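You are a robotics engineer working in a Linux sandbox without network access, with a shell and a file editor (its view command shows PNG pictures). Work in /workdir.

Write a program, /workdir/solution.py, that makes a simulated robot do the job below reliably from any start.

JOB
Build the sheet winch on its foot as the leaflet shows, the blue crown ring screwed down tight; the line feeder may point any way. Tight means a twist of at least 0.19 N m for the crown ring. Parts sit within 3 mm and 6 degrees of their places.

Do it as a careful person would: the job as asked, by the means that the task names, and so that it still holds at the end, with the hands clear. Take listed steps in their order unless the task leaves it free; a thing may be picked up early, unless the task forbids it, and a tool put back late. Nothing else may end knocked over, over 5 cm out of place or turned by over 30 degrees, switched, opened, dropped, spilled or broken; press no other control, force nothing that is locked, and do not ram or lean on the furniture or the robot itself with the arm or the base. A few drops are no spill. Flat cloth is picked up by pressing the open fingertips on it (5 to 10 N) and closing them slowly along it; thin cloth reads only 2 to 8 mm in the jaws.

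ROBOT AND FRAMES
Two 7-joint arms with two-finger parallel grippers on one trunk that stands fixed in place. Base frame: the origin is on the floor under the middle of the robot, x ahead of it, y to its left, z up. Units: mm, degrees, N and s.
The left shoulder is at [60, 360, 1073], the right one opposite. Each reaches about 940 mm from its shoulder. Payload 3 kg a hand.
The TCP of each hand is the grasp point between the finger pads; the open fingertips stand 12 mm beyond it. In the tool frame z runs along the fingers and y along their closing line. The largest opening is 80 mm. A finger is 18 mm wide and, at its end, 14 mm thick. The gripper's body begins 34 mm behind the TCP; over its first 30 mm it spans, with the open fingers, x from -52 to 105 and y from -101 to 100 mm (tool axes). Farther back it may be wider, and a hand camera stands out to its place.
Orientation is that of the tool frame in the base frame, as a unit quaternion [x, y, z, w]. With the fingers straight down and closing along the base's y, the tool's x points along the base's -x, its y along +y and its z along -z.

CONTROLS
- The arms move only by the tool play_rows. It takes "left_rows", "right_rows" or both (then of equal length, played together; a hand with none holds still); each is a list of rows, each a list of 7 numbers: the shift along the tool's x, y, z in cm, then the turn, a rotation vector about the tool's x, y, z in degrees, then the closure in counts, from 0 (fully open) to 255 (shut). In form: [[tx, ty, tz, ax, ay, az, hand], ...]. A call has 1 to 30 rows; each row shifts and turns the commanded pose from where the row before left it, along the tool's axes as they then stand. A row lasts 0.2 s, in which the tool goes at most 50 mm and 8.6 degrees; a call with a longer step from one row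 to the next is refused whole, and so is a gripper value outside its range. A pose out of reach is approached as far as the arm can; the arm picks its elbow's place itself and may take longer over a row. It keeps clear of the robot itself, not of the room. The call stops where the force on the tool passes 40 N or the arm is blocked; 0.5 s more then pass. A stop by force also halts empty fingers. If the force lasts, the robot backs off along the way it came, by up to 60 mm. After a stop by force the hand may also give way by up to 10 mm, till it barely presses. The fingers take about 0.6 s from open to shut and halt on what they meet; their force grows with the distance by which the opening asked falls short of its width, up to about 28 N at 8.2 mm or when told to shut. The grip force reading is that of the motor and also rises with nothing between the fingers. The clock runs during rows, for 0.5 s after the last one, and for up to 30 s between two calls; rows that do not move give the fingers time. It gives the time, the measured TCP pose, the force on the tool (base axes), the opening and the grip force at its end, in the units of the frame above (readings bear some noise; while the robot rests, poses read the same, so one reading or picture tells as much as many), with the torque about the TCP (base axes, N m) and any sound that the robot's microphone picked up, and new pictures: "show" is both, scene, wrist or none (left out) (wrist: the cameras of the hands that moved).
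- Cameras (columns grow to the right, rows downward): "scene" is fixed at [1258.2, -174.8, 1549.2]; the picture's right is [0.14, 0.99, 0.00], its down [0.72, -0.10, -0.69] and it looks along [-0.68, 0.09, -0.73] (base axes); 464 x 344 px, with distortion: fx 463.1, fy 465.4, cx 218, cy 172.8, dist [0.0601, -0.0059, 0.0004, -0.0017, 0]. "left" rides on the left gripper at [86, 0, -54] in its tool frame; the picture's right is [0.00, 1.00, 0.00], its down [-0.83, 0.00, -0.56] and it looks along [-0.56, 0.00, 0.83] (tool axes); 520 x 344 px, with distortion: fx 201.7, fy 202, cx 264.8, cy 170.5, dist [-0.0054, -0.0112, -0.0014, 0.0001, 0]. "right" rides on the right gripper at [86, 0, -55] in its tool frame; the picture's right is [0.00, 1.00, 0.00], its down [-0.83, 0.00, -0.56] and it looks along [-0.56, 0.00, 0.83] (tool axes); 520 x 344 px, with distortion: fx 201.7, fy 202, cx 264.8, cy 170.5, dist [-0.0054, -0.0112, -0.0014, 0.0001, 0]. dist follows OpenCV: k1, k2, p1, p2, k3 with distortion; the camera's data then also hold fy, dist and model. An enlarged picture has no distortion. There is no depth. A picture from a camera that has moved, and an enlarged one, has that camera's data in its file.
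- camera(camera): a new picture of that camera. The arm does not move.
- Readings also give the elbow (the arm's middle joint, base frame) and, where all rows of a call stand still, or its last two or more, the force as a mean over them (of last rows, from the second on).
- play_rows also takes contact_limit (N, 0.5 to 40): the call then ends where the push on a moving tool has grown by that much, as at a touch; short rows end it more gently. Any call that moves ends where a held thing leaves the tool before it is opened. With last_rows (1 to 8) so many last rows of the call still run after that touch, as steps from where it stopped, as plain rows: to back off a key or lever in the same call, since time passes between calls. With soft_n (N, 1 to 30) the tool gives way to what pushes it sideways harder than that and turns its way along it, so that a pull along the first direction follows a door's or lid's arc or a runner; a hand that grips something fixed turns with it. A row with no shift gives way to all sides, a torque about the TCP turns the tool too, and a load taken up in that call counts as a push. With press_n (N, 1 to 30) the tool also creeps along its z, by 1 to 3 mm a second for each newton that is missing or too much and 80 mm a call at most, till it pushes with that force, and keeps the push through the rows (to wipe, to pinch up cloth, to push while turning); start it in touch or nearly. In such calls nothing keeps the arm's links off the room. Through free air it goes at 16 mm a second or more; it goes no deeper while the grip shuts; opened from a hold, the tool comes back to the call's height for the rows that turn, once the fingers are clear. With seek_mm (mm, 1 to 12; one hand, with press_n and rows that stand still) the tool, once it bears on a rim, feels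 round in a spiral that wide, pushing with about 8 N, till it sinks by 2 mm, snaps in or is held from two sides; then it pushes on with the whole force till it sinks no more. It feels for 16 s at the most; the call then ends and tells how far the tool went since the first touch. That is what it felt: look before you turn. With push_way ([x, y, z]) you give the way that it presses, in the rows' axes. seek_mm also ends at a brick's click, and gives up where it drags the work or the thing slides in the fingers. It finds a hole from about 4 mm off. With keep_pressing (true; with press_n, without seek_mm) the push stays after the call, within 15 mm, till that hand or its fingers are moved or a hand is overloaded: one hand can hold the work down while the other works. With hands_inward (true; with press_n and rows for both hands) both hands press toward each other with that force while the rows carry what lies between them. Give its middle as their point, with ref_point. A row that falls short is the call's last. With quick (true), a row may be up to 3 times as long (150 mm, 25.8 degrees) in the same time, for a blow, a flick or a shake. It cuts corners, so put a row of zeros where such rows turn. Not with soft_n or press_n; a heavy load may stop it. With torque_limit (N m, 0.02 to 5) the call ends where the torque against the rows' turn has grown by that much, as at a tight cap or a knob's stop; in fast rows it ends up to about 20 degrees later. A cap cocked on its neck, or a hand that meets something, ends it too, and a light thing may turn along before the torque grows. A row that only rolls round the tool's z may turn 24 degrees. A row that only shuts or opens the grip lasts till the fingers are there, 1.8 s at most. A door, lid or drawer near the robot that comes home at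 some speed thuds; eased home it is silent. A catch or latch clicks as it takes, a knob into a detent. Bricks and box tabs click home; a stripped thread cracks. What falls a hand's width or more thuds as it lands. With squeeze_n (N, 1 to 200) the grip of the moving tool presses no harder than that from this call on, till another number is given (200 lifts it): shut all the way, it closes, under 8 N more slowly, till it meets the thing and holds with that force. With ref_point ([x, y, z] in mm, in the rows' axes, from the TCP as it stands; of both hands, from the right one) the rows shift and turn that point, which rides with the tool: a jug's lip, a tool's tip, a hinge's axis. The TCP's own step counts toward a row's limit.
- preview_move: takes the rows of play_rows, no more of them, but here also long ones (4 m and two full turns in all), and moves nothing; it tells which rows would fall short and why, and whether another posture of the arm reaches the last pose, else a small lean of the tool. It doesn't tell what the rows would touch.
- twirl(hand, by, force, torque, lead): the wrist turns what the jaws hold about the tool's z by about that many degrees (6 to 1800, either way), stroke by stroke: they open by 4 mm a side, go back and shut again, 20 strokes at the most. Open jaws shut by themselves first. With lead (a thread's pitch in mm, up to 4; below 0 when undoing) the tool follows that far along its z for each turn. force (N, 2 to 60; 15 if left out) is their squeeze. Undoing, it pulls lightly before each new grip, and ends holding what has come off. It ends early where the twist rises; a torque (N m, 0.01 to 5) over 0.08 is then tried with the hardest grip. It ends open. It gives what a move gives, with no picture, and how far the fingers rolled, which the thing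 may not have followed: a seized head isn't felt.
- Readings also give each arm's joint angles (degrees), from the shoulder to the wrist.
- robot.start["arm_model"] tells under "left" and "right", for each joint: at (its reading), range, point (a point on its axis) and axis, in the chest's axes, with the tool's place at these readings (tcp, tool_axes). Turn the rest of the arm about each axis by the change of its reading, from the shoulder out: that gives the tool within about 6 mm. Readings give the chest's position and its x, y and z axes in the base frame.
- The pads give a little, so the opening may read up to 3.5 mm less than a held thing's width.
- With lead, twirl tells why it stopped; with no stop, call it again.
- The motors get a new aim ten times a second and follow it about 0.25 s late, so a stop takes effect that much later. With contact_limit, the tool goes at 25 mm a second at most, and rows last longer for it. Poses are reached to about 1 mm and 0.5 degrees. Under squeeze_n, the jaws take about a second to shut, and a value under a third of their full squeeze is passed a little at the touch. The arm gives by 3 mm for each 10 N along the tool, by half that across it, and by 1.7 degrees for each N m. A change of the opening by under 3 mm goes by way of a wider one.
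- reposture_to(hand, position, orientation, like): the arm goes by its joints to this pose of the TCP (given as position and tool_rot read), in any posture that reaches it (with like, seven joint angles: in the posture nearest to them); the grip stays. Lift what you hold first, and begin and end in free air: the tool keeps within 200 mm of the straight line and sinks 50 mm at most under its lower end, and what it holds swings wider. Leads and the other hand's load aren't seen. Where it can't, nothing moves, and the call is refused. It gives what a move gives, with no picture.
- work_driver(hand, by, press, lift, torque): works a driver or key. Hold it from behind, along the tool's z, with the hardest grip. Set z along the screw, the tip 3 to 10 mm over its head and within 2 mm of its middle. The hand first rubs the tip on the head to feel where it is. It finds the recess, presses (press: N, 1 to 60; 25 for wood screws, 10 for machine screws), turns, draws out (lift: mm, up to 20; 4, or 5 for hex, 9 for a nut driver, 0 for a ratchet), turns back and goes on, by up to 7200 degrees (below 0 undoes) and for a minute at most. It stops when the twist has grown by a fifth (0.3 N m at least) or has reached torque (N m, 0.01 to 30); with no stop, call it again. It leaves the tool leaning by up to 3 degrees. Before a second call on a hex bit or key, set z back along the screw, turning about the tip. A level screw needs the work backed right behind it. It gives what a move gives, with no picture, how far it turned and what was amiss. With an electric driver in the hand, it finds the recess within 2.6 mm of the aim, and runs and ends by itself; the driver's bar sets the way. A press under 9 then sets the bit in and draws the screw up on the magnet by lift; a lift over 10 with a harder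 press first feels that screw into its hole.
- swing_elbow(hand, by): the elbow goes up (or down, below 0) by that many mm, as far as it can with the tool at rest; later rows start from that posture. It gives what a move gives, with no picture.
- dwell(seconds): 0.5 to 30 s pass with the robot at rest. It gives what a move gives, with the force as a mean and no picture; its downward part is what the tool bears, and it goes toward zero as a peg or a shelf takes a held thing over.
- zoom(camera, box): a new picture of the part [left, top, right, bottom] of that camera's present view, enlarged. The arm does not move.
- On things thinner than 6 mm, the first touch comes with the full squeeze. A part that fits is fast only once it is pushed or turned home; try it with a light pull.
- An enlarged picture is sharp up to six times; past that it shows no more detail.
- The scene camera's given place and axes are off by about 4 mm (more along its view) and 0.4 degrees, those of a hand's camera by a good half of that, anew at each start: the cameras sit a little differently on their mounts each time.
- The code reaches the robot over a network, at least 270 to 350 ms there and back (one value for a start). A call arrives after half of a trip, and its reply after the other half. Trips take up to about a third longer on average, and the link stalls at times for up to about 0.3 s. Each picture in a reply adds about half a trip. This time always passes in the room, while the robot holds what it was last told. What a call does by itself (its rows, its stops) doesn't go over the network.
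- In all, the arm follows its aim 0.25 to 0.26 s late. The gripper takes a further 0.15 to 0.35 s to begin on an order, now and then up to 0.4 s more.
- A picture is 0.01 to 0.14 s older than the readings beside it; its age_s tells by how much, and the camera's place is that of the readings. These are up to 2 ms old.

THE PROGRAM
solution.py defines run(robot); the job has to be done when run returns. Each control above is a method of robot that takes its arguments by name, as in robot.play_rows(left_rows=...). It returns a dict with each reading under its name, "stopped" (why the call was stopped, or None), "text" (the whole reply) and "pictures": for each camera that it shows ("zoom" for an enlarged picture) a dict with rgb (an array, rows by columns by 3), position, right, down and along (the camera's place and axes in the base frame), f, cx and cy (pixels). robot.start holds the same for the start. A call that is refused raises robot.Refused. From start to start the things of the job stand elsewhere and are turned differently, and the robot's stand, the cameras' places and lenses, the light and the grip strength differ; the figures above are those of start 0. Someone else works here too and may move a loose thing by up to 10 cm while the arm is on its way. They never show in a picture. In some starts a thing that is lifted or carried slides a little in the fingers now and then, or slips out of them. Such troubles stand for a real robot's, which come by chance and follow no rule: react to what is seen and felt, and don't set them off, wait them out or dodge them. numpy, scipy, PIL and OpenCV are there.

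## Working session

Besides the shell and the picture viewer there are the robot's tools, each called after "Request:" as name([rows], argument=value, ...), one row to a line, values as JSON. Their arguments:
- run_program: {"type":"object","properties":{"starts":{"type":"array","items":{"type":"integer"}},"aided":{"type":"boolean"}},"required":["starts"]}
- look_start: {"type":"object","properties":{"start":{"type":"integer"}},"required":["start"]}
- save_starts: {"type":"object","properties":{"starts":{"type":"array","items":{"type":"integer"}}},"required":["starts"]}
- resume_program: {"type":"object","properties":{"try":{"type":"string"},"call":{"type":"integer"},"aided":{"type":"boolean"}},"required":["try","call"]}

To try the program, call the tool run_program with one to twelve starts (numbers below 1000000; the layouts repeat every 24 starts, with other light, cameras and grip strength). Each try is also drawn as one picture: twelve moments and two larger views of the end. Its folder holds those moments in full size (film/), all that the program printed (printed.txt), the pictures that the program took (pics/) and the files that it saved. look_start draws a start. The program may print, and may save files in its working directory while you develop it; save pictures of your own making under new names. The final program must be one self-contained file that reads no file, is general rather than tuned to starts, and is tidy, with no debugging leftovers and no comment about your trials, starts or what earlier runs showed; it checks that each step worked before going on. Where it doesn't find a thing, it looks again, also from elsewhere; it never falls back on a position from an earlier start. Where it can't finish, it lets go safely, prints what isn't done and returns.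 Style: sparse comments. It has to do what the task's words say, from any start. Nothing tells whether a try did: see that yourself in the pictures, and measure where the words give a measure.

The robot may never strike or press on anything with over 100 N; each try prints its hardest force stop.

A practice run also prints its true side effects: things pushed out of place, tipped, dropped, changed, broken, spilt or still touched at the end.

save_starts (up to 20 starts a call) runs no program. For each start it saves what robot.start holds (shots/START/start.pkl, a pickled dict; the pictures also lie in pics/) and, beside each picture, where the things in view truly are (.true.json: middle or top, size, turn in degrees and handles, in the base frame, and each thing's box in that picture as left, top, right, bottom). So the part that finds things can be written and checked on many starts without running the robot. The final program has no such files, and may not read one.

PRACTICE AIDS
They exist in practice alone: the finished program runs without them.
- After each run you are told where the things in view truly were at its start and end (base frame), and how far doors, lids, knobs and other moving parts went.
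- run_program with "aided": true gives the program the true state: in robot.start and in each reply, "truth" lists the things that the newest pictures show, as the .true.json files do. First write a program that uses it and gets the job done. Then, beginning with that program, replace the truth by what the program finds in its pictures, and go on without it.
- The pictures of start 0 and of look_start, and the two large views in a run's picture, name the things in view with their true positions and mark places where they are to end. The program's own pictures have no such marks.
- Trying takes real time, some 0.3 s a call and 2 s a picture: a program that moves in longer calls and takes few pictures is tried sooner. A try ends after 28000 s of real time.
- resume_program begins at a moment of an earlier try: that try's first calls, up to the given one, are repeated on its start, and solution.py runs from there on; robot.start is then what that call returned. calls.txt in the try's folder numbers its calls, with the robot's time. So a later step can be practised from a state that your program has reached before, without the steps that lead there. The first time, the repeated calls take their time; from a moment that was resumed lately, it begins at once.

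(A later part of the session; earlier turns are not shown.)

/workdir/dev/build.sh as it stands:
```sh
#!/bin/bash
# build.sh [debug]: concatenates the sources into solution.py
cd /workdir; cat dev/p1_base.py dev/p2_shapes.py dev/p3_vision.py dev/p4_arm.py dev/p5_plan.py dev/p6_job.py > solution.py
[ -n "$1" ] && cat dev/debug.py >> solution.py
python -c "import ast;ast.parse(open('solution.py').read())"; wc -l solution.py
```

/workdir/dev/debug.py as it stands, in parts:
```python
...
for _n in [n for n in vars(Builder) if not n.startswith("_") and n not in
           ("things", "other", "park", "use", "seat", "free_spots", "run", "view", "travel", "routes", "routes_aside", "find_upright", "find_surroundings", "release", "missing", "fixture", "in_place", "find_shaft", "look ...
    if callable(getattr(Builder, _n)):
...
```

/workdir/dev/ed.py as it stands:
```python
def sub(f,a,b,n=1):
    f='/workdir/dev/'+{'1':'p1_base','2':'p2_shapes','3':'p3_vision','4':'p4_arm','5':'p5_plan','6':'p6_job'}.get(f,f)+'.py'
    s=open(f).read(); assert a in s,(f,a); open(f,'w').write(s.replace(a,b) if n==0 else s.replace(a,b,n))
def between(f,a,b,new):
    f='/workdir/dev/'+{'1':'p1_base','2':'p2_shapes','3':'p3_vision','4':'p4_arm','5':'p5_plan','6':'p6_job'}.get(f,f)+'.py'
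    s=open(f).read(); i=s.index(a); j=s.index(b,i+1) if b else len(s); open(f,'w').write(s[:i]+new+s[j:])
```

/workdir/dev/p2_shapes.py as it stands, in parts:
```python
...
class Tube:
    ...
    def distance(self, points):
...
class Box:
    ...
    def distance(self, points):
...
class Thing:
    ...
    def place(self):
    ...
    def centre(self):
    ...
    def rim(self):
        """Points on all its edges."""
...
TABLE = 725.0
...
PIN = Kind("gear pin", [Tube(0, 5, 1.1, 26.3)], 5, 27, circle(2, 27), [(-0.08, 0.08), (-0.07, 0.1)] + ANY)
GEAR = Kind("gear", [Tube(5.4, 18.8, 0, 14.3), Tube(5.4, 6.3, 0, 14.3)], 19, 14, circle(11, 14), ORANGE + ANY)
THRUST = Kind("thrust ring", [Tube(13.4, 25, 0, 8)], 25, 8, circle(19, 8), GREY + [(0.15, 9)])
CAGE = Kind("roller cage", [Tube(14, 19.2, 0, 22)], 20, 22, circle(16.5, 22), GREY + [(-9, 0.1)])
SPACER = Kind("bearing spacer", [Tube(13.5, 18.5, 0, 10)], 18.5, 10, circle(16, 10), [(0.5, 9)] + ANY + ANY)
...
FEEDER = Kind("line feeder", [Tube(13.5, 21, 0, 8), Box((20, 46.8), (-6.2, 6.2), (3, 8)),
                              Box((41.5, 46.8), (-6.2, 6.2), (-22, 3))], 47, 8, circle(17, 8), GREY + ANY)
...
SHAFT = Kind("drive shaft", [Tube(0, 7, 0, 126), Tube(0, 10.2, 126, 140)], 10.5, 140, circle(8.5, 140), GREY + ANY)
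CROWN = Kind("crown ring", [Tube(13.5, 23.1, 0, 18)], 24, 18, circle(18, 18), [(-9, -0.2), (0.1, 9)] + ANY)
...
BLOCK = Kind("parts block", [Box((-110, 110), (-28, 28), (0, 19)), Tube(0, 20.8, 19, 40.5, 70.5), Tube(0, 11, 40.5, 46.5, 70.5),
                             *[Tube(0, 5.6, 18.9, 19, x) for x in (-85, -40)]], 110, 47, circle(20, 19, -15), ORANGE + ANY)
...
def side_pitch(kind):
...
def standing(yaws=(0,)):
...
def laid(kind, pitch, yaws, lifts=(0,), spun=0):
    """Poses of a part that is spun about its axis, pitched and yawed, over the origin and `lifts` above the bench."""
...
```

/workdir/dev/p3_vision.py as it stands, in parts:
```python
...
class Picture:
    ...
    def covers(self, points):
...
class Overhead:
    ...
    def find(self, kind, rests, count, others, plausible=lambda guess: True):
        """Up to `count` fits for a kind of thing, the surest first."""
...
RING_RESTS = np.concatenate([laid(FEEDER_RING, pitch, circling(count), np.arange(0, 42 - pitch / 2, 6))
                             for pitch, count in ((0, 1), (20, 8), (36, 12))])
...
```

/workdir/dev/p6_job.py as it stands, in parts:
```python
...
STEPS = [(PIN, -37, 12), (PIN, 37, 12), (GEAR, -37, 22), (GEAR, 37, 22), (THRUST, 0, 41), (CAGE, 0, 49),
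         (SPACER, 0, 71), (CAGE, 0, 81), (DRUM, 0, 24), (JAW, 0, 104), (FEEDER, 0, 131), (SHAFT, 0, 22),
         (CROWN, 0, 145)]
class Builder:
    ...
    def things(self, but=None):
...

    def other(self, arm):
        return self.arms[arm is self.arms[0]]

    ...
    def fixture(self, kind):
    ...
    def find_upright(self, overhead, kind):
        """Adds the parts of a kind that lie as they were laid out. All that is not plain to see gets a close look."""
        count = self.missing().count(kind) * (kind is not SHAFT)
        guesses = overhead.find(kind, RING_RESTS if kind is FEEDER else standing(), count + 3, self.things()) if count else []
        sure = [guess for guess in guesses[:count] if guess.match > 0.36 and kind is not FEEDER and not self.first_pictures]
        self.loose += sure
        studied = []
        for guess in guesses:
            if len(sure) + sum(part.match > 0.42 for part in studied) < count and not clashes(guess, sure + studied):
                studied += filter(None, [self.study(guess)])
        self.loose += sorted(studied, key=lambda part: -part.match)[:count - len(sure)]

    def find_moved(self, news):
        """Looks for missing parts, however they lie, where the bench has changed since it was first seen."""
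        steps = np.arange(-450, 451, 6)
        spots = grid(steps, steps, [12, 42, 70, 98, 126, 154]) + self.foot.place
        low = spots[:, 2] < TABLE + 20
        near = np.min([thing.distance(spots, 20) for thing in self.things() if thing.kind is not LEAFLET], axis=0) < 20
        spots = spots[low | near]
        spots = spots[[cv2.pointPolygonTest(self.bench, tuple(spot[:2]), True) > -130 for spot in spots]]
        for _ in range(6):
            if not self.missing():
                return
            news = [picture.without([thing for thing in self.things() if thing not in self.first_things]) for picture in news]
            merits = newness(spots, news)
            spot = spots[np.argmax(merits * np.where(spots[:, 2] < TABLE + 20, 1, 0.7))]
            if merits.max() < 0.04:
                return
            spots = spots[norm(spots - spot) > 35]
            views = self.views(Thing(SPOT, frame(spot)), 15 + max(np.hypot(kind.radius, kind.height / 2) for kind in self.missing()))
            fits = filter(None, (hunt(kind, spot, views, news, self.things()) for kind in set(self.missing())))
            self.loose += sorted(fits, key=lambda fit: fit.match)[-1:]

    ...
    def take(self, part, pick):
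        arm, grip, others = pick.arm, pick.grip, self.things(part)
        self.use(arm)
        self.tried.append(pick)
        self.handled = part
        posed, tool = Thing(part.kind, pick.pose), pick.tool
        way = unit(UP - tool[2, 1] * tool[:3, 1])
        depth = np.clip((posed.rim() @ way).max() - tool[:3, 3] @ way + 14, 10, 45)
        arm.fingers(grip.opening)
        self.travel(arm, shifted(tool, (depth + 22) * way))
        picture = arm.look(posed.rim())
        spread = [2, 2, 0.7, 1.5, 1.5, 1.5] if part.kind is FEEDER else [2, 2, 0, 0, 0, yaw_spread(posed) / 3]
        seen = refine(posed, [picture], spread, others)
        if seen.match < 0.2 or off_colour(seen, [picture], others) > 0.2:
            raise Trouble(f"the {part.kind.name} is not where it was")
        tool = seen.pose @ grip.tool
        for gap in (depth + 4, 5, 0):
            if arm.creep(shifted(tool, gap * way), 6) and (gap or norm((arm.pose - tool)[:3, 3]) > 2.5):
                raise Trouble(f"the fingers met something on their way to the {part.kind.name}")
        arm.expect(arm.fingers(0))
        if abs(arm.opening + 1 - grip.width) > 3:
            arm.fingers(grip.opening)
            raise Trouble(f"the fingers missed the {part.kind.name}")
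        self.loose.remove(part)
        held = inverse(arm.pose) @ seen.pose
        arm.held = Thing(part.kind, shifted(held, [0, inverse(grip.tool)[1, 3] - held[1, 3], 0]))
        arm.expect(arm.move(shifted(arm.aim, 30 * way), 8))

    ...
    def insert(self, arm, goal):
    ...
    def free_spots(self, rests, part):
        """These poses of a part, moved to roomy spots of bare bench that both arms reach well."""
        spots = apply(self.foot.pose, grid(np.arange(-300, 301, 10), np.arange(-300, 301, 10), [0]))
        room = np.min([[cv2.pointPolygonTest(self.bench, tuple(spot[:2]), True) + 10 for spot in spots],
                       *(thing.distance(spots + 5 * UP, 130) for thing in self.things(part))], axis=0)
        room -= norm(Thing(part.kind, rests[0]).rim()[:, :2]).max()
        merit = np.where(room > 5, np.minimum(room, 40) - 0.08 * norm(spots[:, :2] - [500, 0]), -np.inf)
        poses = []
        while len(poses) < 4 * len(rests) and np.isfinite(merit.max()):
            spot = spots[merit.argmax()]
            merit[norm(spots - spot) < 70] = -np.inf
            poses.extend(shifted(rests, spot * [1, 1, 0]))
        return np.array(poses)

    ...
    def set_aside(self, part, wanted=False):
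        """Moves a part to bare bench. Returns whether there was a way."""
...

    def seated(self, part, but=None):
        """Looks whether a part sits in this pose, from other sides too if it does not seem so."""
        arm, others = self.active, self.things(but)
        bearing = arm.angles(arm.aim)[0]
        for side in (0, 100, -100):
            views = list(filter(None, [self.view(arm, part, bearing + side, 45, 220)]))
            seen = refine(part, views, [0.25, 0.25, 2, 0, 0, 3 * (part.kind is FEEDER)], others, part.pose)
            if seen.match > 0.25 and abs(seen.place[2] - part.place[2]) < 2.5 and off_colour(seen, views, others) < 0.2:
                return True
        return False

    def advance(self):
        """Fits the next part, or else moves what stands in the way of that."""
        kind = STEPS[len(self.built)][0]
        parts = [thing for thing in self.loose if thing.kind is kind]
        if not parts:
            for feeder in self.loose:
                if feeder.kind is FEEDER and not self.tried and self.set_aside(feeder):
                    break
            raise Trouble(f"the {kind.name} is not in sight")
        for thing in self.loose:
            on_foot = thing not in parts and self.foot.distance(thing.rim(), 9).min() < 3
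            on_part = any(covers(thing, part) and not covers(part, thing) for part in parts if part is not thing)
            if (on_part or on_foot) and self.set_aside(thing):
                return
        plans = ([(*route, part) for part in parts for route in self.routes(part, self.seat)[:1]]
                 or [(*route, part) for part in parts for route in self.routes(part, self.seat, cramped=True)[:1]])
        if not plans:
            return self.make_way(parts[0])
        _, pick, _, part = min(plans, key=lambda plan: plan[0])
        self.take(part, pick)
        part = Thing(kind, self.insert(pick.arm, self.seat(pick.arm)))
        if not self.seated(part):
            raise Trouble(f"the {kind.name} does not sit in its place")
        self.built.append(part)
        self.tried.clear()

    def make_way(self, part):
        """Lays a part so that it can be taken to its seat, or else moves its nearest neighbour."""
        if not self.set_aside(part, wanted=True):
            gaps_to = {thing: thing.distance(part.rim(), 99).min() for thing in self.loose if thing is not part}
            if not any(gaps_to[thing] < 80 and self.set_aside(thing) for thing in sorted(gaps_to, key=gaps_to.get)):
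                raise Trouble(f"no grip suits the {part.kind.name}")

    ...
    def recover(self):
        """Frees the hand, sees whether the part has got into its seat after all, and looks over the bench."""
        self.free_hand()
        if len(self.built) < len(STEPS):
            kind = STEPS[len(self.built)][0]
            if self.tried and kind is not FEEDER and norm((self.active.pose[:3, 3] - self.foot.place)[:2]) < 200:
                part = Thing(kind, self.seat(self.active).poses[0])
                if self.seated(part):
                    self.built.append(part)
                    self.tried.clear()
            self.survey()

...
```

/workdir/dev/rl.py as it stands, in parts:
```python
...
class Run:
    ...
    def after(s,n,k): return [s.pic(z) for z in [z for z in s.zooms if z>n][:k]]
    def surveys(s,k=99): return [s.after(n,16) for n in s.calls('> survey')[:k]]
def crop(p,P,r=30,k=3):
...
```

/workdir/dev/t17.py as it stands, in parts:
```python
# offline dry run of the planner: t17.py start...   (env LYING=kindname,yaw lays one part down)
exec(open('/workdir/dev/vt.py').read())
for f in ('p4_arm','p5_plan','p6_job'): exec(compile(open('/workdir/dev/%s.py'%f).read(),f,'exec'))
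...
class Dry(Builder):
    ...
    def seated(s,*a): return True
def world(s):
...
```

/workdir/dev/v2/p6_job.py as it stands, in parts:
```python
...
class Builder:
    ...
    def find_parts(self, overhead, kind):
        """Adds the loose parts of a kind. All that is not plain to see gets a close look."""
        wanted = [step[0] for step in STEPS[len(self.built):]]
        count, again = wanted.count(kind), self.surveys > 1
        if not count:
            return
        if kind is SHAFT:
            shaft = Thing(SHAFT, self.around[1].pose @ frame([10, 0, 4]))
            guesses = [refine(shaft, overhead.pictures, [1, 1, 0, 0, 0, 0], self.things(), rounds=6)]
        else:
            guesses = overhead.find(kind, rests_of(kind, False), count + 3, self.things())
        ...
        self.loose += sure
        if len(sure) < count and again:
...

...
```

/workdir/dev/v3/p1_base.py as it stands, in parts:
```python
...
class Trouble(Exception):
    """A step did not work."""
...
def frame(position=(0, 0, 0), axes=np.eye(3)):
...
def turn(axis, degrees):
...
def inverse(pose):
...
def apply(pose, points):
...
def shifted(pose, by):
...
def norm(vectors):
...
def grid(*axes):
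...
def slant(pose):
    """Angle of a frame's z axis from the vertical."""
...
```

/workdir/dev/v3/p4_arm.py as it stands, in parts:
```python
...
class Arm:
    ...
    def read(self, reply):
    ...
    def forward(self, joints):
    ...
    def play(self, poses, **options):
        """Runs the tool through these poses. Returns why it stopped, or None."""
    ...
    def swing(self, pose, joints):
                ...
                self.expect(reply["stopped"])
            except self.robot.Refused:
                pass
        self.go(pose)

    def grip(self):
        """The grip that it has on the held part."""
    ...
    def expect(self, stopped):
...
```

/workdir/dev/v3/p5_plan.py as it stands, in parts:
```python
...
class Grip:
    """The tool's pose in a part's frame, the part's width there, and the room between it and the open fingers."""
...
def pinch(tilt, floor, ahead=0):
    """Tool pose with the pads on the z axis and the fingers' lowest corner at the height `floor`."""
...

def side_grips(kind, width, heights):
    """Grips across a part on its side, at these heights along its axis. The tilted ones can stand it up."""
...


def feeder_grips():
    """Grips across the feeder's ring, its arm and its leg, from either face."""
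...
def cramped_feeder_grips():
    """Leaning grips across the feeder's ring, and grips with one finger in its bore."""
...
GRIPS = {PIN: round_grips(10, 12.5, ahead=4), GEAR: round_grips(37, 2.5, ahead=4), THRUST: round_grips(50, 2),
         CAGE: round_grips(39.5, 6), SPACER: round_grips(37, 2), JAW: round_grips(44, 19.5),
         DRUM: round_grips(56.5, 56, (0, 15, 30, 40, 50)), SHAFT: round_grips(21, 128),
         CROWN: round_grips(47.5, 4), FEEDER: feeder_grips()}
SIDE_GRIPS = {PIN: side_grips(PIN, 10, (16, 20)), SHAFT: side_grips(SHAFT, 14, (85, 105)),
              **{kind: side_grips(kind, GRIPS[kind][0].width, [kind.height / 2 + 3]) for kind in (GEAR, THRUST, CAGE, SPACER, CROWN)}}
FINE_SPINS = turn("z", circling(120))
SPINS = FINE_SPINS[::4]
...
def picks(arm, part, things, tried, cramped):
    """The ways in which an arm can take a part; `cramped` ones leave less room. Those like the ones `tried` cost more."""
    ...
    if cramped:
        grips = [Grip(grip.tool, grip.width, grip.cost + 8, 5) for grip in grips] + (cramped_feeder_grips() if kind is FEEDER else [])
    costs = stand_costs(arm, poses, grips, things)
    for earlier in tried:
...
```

```bash
cd /workdir && cat > tmp/e.py <<'EOF'
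import sys; sys.path.insert(0,'/workdir/dev')
from ed import *
sub('4','''            except self.robot.Refused:
                pass
''','''            except self.robot.Refused:
                count = 2 + int(np.abs(joints - self.joints) @ [0.4, 0.4, 0.4, 0.3, 0.15, 0.15, 0.13])
                self.expect(self.play(self.forward(np.linspace(self.joints, joints, count))[0]))
''')
sub('6','''    def other(self, arm):''','''    def inset(self, place):
        """How far a place lies within the part of the bench that the things first stood on."""
        return np.inf if self.bench is None else cv2.pointPolygonTest(self.bench, tuple(place[:2]), True)

    def other(self, arm):''')
sub('6','''        guesses = overhead.find(kind, RING_RESTS if kind is FEEDER else standing(), count + 3, self.things()) if count else []
''','''        if not count:
            return
        guesses = overhead.find(kind, RING_RESTS if kind is FEEDER else standing(), count + 3, self.things(),
                                lambda guess: self.inset(guess.place) > -130)
''')
sub('6','''[[cv2.pointPolygonTest(self.bench, tuple(spot[:2]), True) > -130 for spot in spots]]''','''[[self.inset(spot) > -130 for spot in spots]]''')
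sub('6','''[cv2.pointPolygonTest(self.bench, tuple(spot[:2]), True) + 10 for spot in spots]''','''[self.inset(spot) + 10 for spot in spots]''')
sub('6','''    def seated(self, part, but=None):''','''    def seated(self, part, but=None, match=0.26):''')
sub('6','''if seen.match > 0.25 and abs(seen.place[2]''','''if seen.match > match and abs(seen.place[2]''')
between('6','''        for thing in self.loose:
            on_foot''','''        plans = (''','''        on_foot = [thing for thing in self.loose if self.foot.distance(thing.rim(), 9).min() < 3]
        parts = [part for part in parts if part in on_foot] or parts
        seat = self.seat(self.active).poses[0]
        for part in parts:
            if norm(part.place - seat[:3, 3]) < 2.5 and slant(part.pose) < 6:
                self.loose.remove(part)
                return self.count_in(part)
        for thing in self.loose:
            on_part = any(covers(thing, part) and not covers(part, thing) for part in parts)
            if thing not in parts and (on_part or thing in on_foot) and self.set_aside(thing):
                return
''')
sub('6','''        self.built.append(part)
        self.tried.clear()

    def make_way''','''        self.count_in(part)

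    def count_in(self, part):
        self.built.append(part)
        self.tried.clear()

    def make_way''')
sub('6','''                raise Trouble(f"no grip suits''','''                self.handled = part
                raise Trouble(f"no grip suits''')
sub('6','''                if self.seated(part):
                    self.built.append(part)
                    self.tried.clear()
''','''                if self.seated(part, match=0.4):
                    self.count_in(part)
''')
sub('debug','"face")]','"face", "inset")]')
EOF
python tmp/e.py
cat > dev/t36.py <<'EOF'
# Monte Carlo: pins (or other kind) lying on/near the foot. t36.py start kind step n [seed]
__name__='x'; exec(open('/workdir/dev/t17.py').read())
def drop(B,kind,rnd,R=125):
    while 1:
        r=R*np.sqrt(rnd.uniform()) if rnd.uniform()<.5 else 60*np.sqrt(rnd.uniform()); a=rnd.uniform(0,2*np.pi); xy=B.foot.place[:2]+r*np.array([np.cos(a),np.sin(a)]); yaw=rnd.uniform(0,360)
        pitch=side_pitch(kind) if kind in (PIN,SHAFT) or (kind is CAGE and rnd.uniform()<.5) else 0
        for lift in (22,19,12,0):
            part=Thing(kind,shifted(laid(kind,pitch,[yaw],[lift])[0],[*xy,0]))
            under=np.array([[*xy,TABLE+lift-.6]])
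            if (lift==0 or min(t.distance(under,9).min() for t in [B.foot,B.fixture(BLOCK)])<.2) and min(t.distance(part.rim(),9).min() for t in B.things())>-.2: return part,lift,yaw
def scene(s,kind,step,seed):
    B=world(s); rnd=np.random.default_rng(seed)
    for k in range(step):
        B.loose.remove([t for t in B.loose if t.kind is STEPS[k][0]][0]); B.built.append(Thing(STEPS[k][0],B.seat(B.active).poses[0]))
    B.loose.remove([t for t in B.loose if t.kind is kind][0])
    part,lift,yaw=drop(B,kind,rnd); B.loose.append(part); return B,part,lift,yaw
if len(sys.argv)>4:
  for s in map(int,sys.argv[1].split(',')):
    kind,step=globals()[sys.argv[2]],int(sys.argv[3]); bad=0
    for n in range(int(sys.argv[4])):
        B,part,lift,yaw=scene(s,kind,step,n); t0=time.time(); things=B.things(part)
        loc=apply(inverse(B.foot.pose),part.centre[None])[0]; rel=(yaw-np.degrees(np.arctan2(*(part.centre-B.foot.place)[1::-1]))+90)%180-90
        cnt=[sum(len(picks(arm,part,things,[],False)) for arm in B.arms)]
        if not cnt[0]: cnt.append(sum(len(picks(arm,part,things,[],True)) for arm in B.arms))
        if not cnt[-1]: bad+=1; print(' ',s,n,loc.round(),'r%.0f'%norm(loc[:2]),'lift',lift,'rel%.0f'%rel,'yaw%.0f'%(yaw%180),cnt,'%.0fs'%(time.time()-t0),flush=True)
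    print(s,'bad',bad)
EOF
(time python dev/t36.py 3 PIN 0 40) > tmp/a.txt 2>&1 & (python dev/t36.py 5 PIN 1 40) > tmp/b.txt 2>&1; wait; cat tmp/a.txt tmp/b.txt
```

```text
  3 10 [ 13. -24.  27.] r27 lift 22 rel-65 yaw54 [0, 0] 1s
  3 17 [-23.  -8.  27.] r24 lift 22 rel-68 yaw133 [0, 0] 1s
  3 33 [  1. -36.  27.] r36 lift 22 rel-76 yaw16 [0, 0] 1s
3 bad 3

real	0m24.127s
user	0m21.816s
sys	0m1.699s
  5 0 [  8. -30.  27.] r31 lift 22 rel-9 yaw6 [0, 0] 1s
  5 2 [-63. -27.  17.] r68 lift 12 rel-80 yaw33 [0, 0] 1s
  5 3 [-58. -19.  27.] r61 lift 22 rel-79 yaw30 [0, 0] 1s
  5 4 [ -6. -43.  27.] r43 lift 22 rel37 yaw29 [0, 0] 1s
  5 9 [-20.  26.  27.] r32 lift 22 rel62 yaw100 [0, 0] 1s
  5 10 [-24. -13.  27.] r27 lift 22 rel-65 yaw54 [0, 0] 1s
  5 11 [-53.  71.  17.] r88 lift 12 rel-26 yaw10 [0, 0] 1s
  5 16 [ 22. -33.  27.] r39 lift 22 rel-89 yaw125 [0, 0] 1s
  5 17 [-8. 23. 27.] r24 lift 22 rel-68 yaw133 [0, 0] 1s
  5 20 [ 59. -61.  17.] r85 lift 12 rel-36 yaw8 [0, 0] 1s
  5 22 [ 29. -47.  27.] r56 lift 22 rel23 yaw55 [0, 0] 1s
  5 23 [ 35. -33.  27.] r48 lift 22 rel-5 yaw41 [0, 0] 1s
  5 25 [ -3. -55.  27.] r55 lift 22 rel-73 yaw103 [0, 0] 1s
  5 26 [ 25. -55.  27.] r60 lift 22 rel52 yaw77 [0, 0] 1s
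  5 27 [ 23. -24.  27.] r34 lift 22 rel73 yaw116 [0, 0] 1s
  5 30 [ 45. -68.  17.] r82 lift 12 rel0 yaw33 [0, 0] 1s
  5 32 [-12. -58.  27.] r59 lift 22 rel74 yaw62 [0, 0] 1s
  5 33 [-51. -79.  17.] r94 lift 12 rel-55 yaw92 [0, 0] 1s
  5 35 [-34. -78.  17.] r85 lift 12 rel4 yaw161 [0, 0] 1s
  5 36 [-49. -62.  17.] r79 lift 12 rel3 yaw145 [0, 0] 1s
  5 37 [ 20. -44.  27.] r49 lift 22 rel48 yaw73 [0, 0] 1s
5 bad 21
```

```bash
cd /workdir && cat > tmp/e.py <<'EOF'
import sys; sys.path.insert(0,'/workdir/dev')
from ed import *
between('5','def side_grips(','def feeder_grips','''def side_grips(kind, width, heights, tilts=((0, -32), (0, -27), (0, 0), (180, 0), (180, 44), (180, 50))):
    """Grips across a part on its side, at these heights along its axis. The tilted ones can stand it up."""
    return [Grip(on_side(height, width) @ turn("z", float(yaw)) @ pinch(tilt, max(width / 2 - 9, 1.2)), width, 3)
            for height, (yaw, tilt) in product(heights, tilts)]


def end_grips(kind, width, tilts=(0,)):
    """Grips on both ends of a part on its side."""
    lying = on_side(kind.height / 2, width) @ turn("z", 90.0)
    return [Grip(lying @ pinch(tilt, max(width / 2 - 9, 1.5), ahead), kind.height, 8) for tilt, ahead in grid(tilts, [-6, 0, 6])]


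def on_side(height, width):
    """The frame of the bench, under this height of a part on its side, in the part's frame."""
    return inverse(frame([height, 0, width / 2]) @ turn("y", -90.0))


''')
between('5','SIDE_GRIPS = {','FINE_SPINS =','''SIDE_GRIPS = {PIN: side_grips(PIN, 10, (16, 20)) + end_grips(PIN, 10), SHAFT: side_grips(SHAFT, 14, (85, 105)),
              **{kind: side_grips(kind, GRIPS[kind][0].width, [kind.height / 2 + 3]) + end_grips(kind, GRIPS[kind][0].width)
                 for kind in (GEAR, THRUST, CAGE, SPACER, CROWN)}}
''')
sub('5','''        grips = [Grip(grip.tool, grip.width, grip.cost + 8, 5) for grip in grips] + (cramped_feeder_grips() if kind is FEEDER else [])
''','''        if tipped:
            width, tilts = SIDE_GRIPS[kind][0].width, np.arange(-56, 57, 7)
            grips = grips + side_grips(kind, width, kind.height * np.array([0.5, 0.85]), grid([0, 180], tilts)) + end_grips(kind, width, tilts) * (kind is not SHAFT)
        grips = [Grip(grip.tool, grip.width, grip.cost + 8, 5) for grip in grips] + (cramped_feeder_grips() if kind is FEEDER else [])
''')
EOF
python tmp/e.py
(time python dev/t36.py 3 PIN 0 40) > tmp/a.txt 2>&1 & (python dev/t36.py 5 PIN 1 40) > tmp/b.txt 2>&1; wait; cat tmp/a.txt tmp/b.txt
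```

```text
3 bad 0

real	0m45.453s
user	0m40.211s
sys	0m1.218s
  5 0 [  8. -30.  27.] r31 lift 22 rel-9 yaw6 [0, 0] 5s
  5 4 [ -6. -43.  27.] r43 lift 22 rel37 yaw29 [0, 0] 6s
  5 10 [-24. -13.  27.] r27 lift 22 rel-65 yaw54 [0, 0] 6s
  5 17 [-8. 23. 27.] r24 lift 22 rel-68 yaw133 [0, 0] 4s
  5 22 [ 29. -47.  27.] r56 lift 22 rel23 yaw55 [0, 0] 3s
  5 26 [ 25. -55.  27.] r60 lift 22 rel52 yaw77 [0, 0] 4s
  5 27 [ 23. -24.  27.] r34 lift 22 rel73 yaw116 [0, 0] 3s
  5 30 [ 45. -68.  17.] r82 lift 12 rel0 yaw33 [0, 0] 3s
  5 32 [-12. -58.  27.] r59 lift 22 rel74 yaw62 [0, 0] 3s
  5 33 [-51. -79.  17.] r94 lift 12 rel-55 yaw92 [0, 0] 3s
  5 35 [-34. -78.  17.] r85 lift 12 rel4 yaw161 [0, 0] 3s
  5 36 [-49. -62.  17.] r79 lift 12 rel3 yaw145 [0, 0] 3s
  5 37 [ 20. -44.  27.] r49 lift 22 rel48 yaw73 [0, 0] 3s
5 bad 13
```

```bash
cd /workdir && cat > tmp/q.py <<'EOF'
__name__='x'; exec(open('/workdir/dev/t17.py').read())
B=world(5); a=B.arms[1]; print(a.limits); 
for j4 in (0,10,15,20,25,33,45):
    t,p,_=a.forward(np.array([[0,60,0,j4,0,60,0.]])); print(j4,norm(p[0,5]-p[0,1]).round(),norm(p[0,3]-p[0,1]).round(),norm(p[0,5]-p[0,3]).round(),norm(t[0,:3,3]-p[0,5]).round(),p[0,1].round())
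for t in B.things(): print(t.kind.name,t.place.round(),end='; ')
EOF
python tmp/q.py; echo; cat runs/02*/joints.txt | awk -F'[][]' '{split($6,a," "); print a[4]}' | sort -n | uniq -c | head -8
```

```text
[[-164.  -99. -164.    6. -164.  -33. -209.]
 [ 164.   99.  164.  174.  164.  179.  119.]]
0 700.0 327.0 393.0 225.0 [  60.  360. 1073.]
10 712.0 327.0 393.0 225.0 [  60.  360. 1073.]
15 716.0 327.0 393.0 225.0 [  60.  360. 1073.]
20 718.0 327.0 393.0 225.0 [  60.  360. 1073.]
25 719.0 327.0 393.0 225.0 [  60.  360. 1073.]
33 718.0 327.0 393.0 225.0 [  60.  360. 1073.]
45 710.0 327.0 393.0 225.0 [  60.  360. 1073.]
foot [750. -10. 725.]; parts block [573. -57. 725.]; pump housing [ 702. -385.  725.]; leaflet [966.  45. 725.]; gear pin [554. 244. 725.]; gear [852. 222. 725.]; roller cage [747. 208. 725.]; gear pin [792. 139. 725.]; gear [560. 164. 725.]; roller cage [604. 290. 725.]; thrust ring [662. 148. 725.]; bearing spacer [856. 300. 725.]; drum [ 822. -187.  725.]; tailing jaw [ 668. -206.  725.]; line feeder [623. -21. 734.]; drive shaft [572. -67. 729.]; crown ring [ 530. -249.  725.]; 
      1 22.
      1 24.
      2 25.
      1 27.
      1 32.
      2 34.
      1 42.
      6 43.
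```

```bash
cd /workdir && cat > dev/fault.json <<'EOF'
{"0": {"0": 0.8, "2": 0.7, "stop": 4},
 "1": {"1": 0.7, "3": 0.3, "stop": 4},
 "7": {"0": 0.6, "3": 0.8, "stop": 4},
 "8": {"1": 0.85, "4": 0.7, "stop": 5},
 "10": {"0": 0.75, "stop": 2},
 "12": {"0": 0.1, "1": 0.5, "stop": 2},
 "13": {"1": 0.65, "stop": 2},
 "14": {"0": 0.4, "2": 0.5, "stop": 4},
 "16": {"0": 0.55, "stop": 2},
 "17": {"1": 0.3, "stop": 2},
 "18": {"1": 0.8, "stop": 2},
 "19": {"0": 0.7, "stop": 2}}
EOF
sed -i 's/s.after(n,16)/s.after(n,24)/' dev/rl.py
bash dev/build.sh debug
```

```text
1853 solution.py
```

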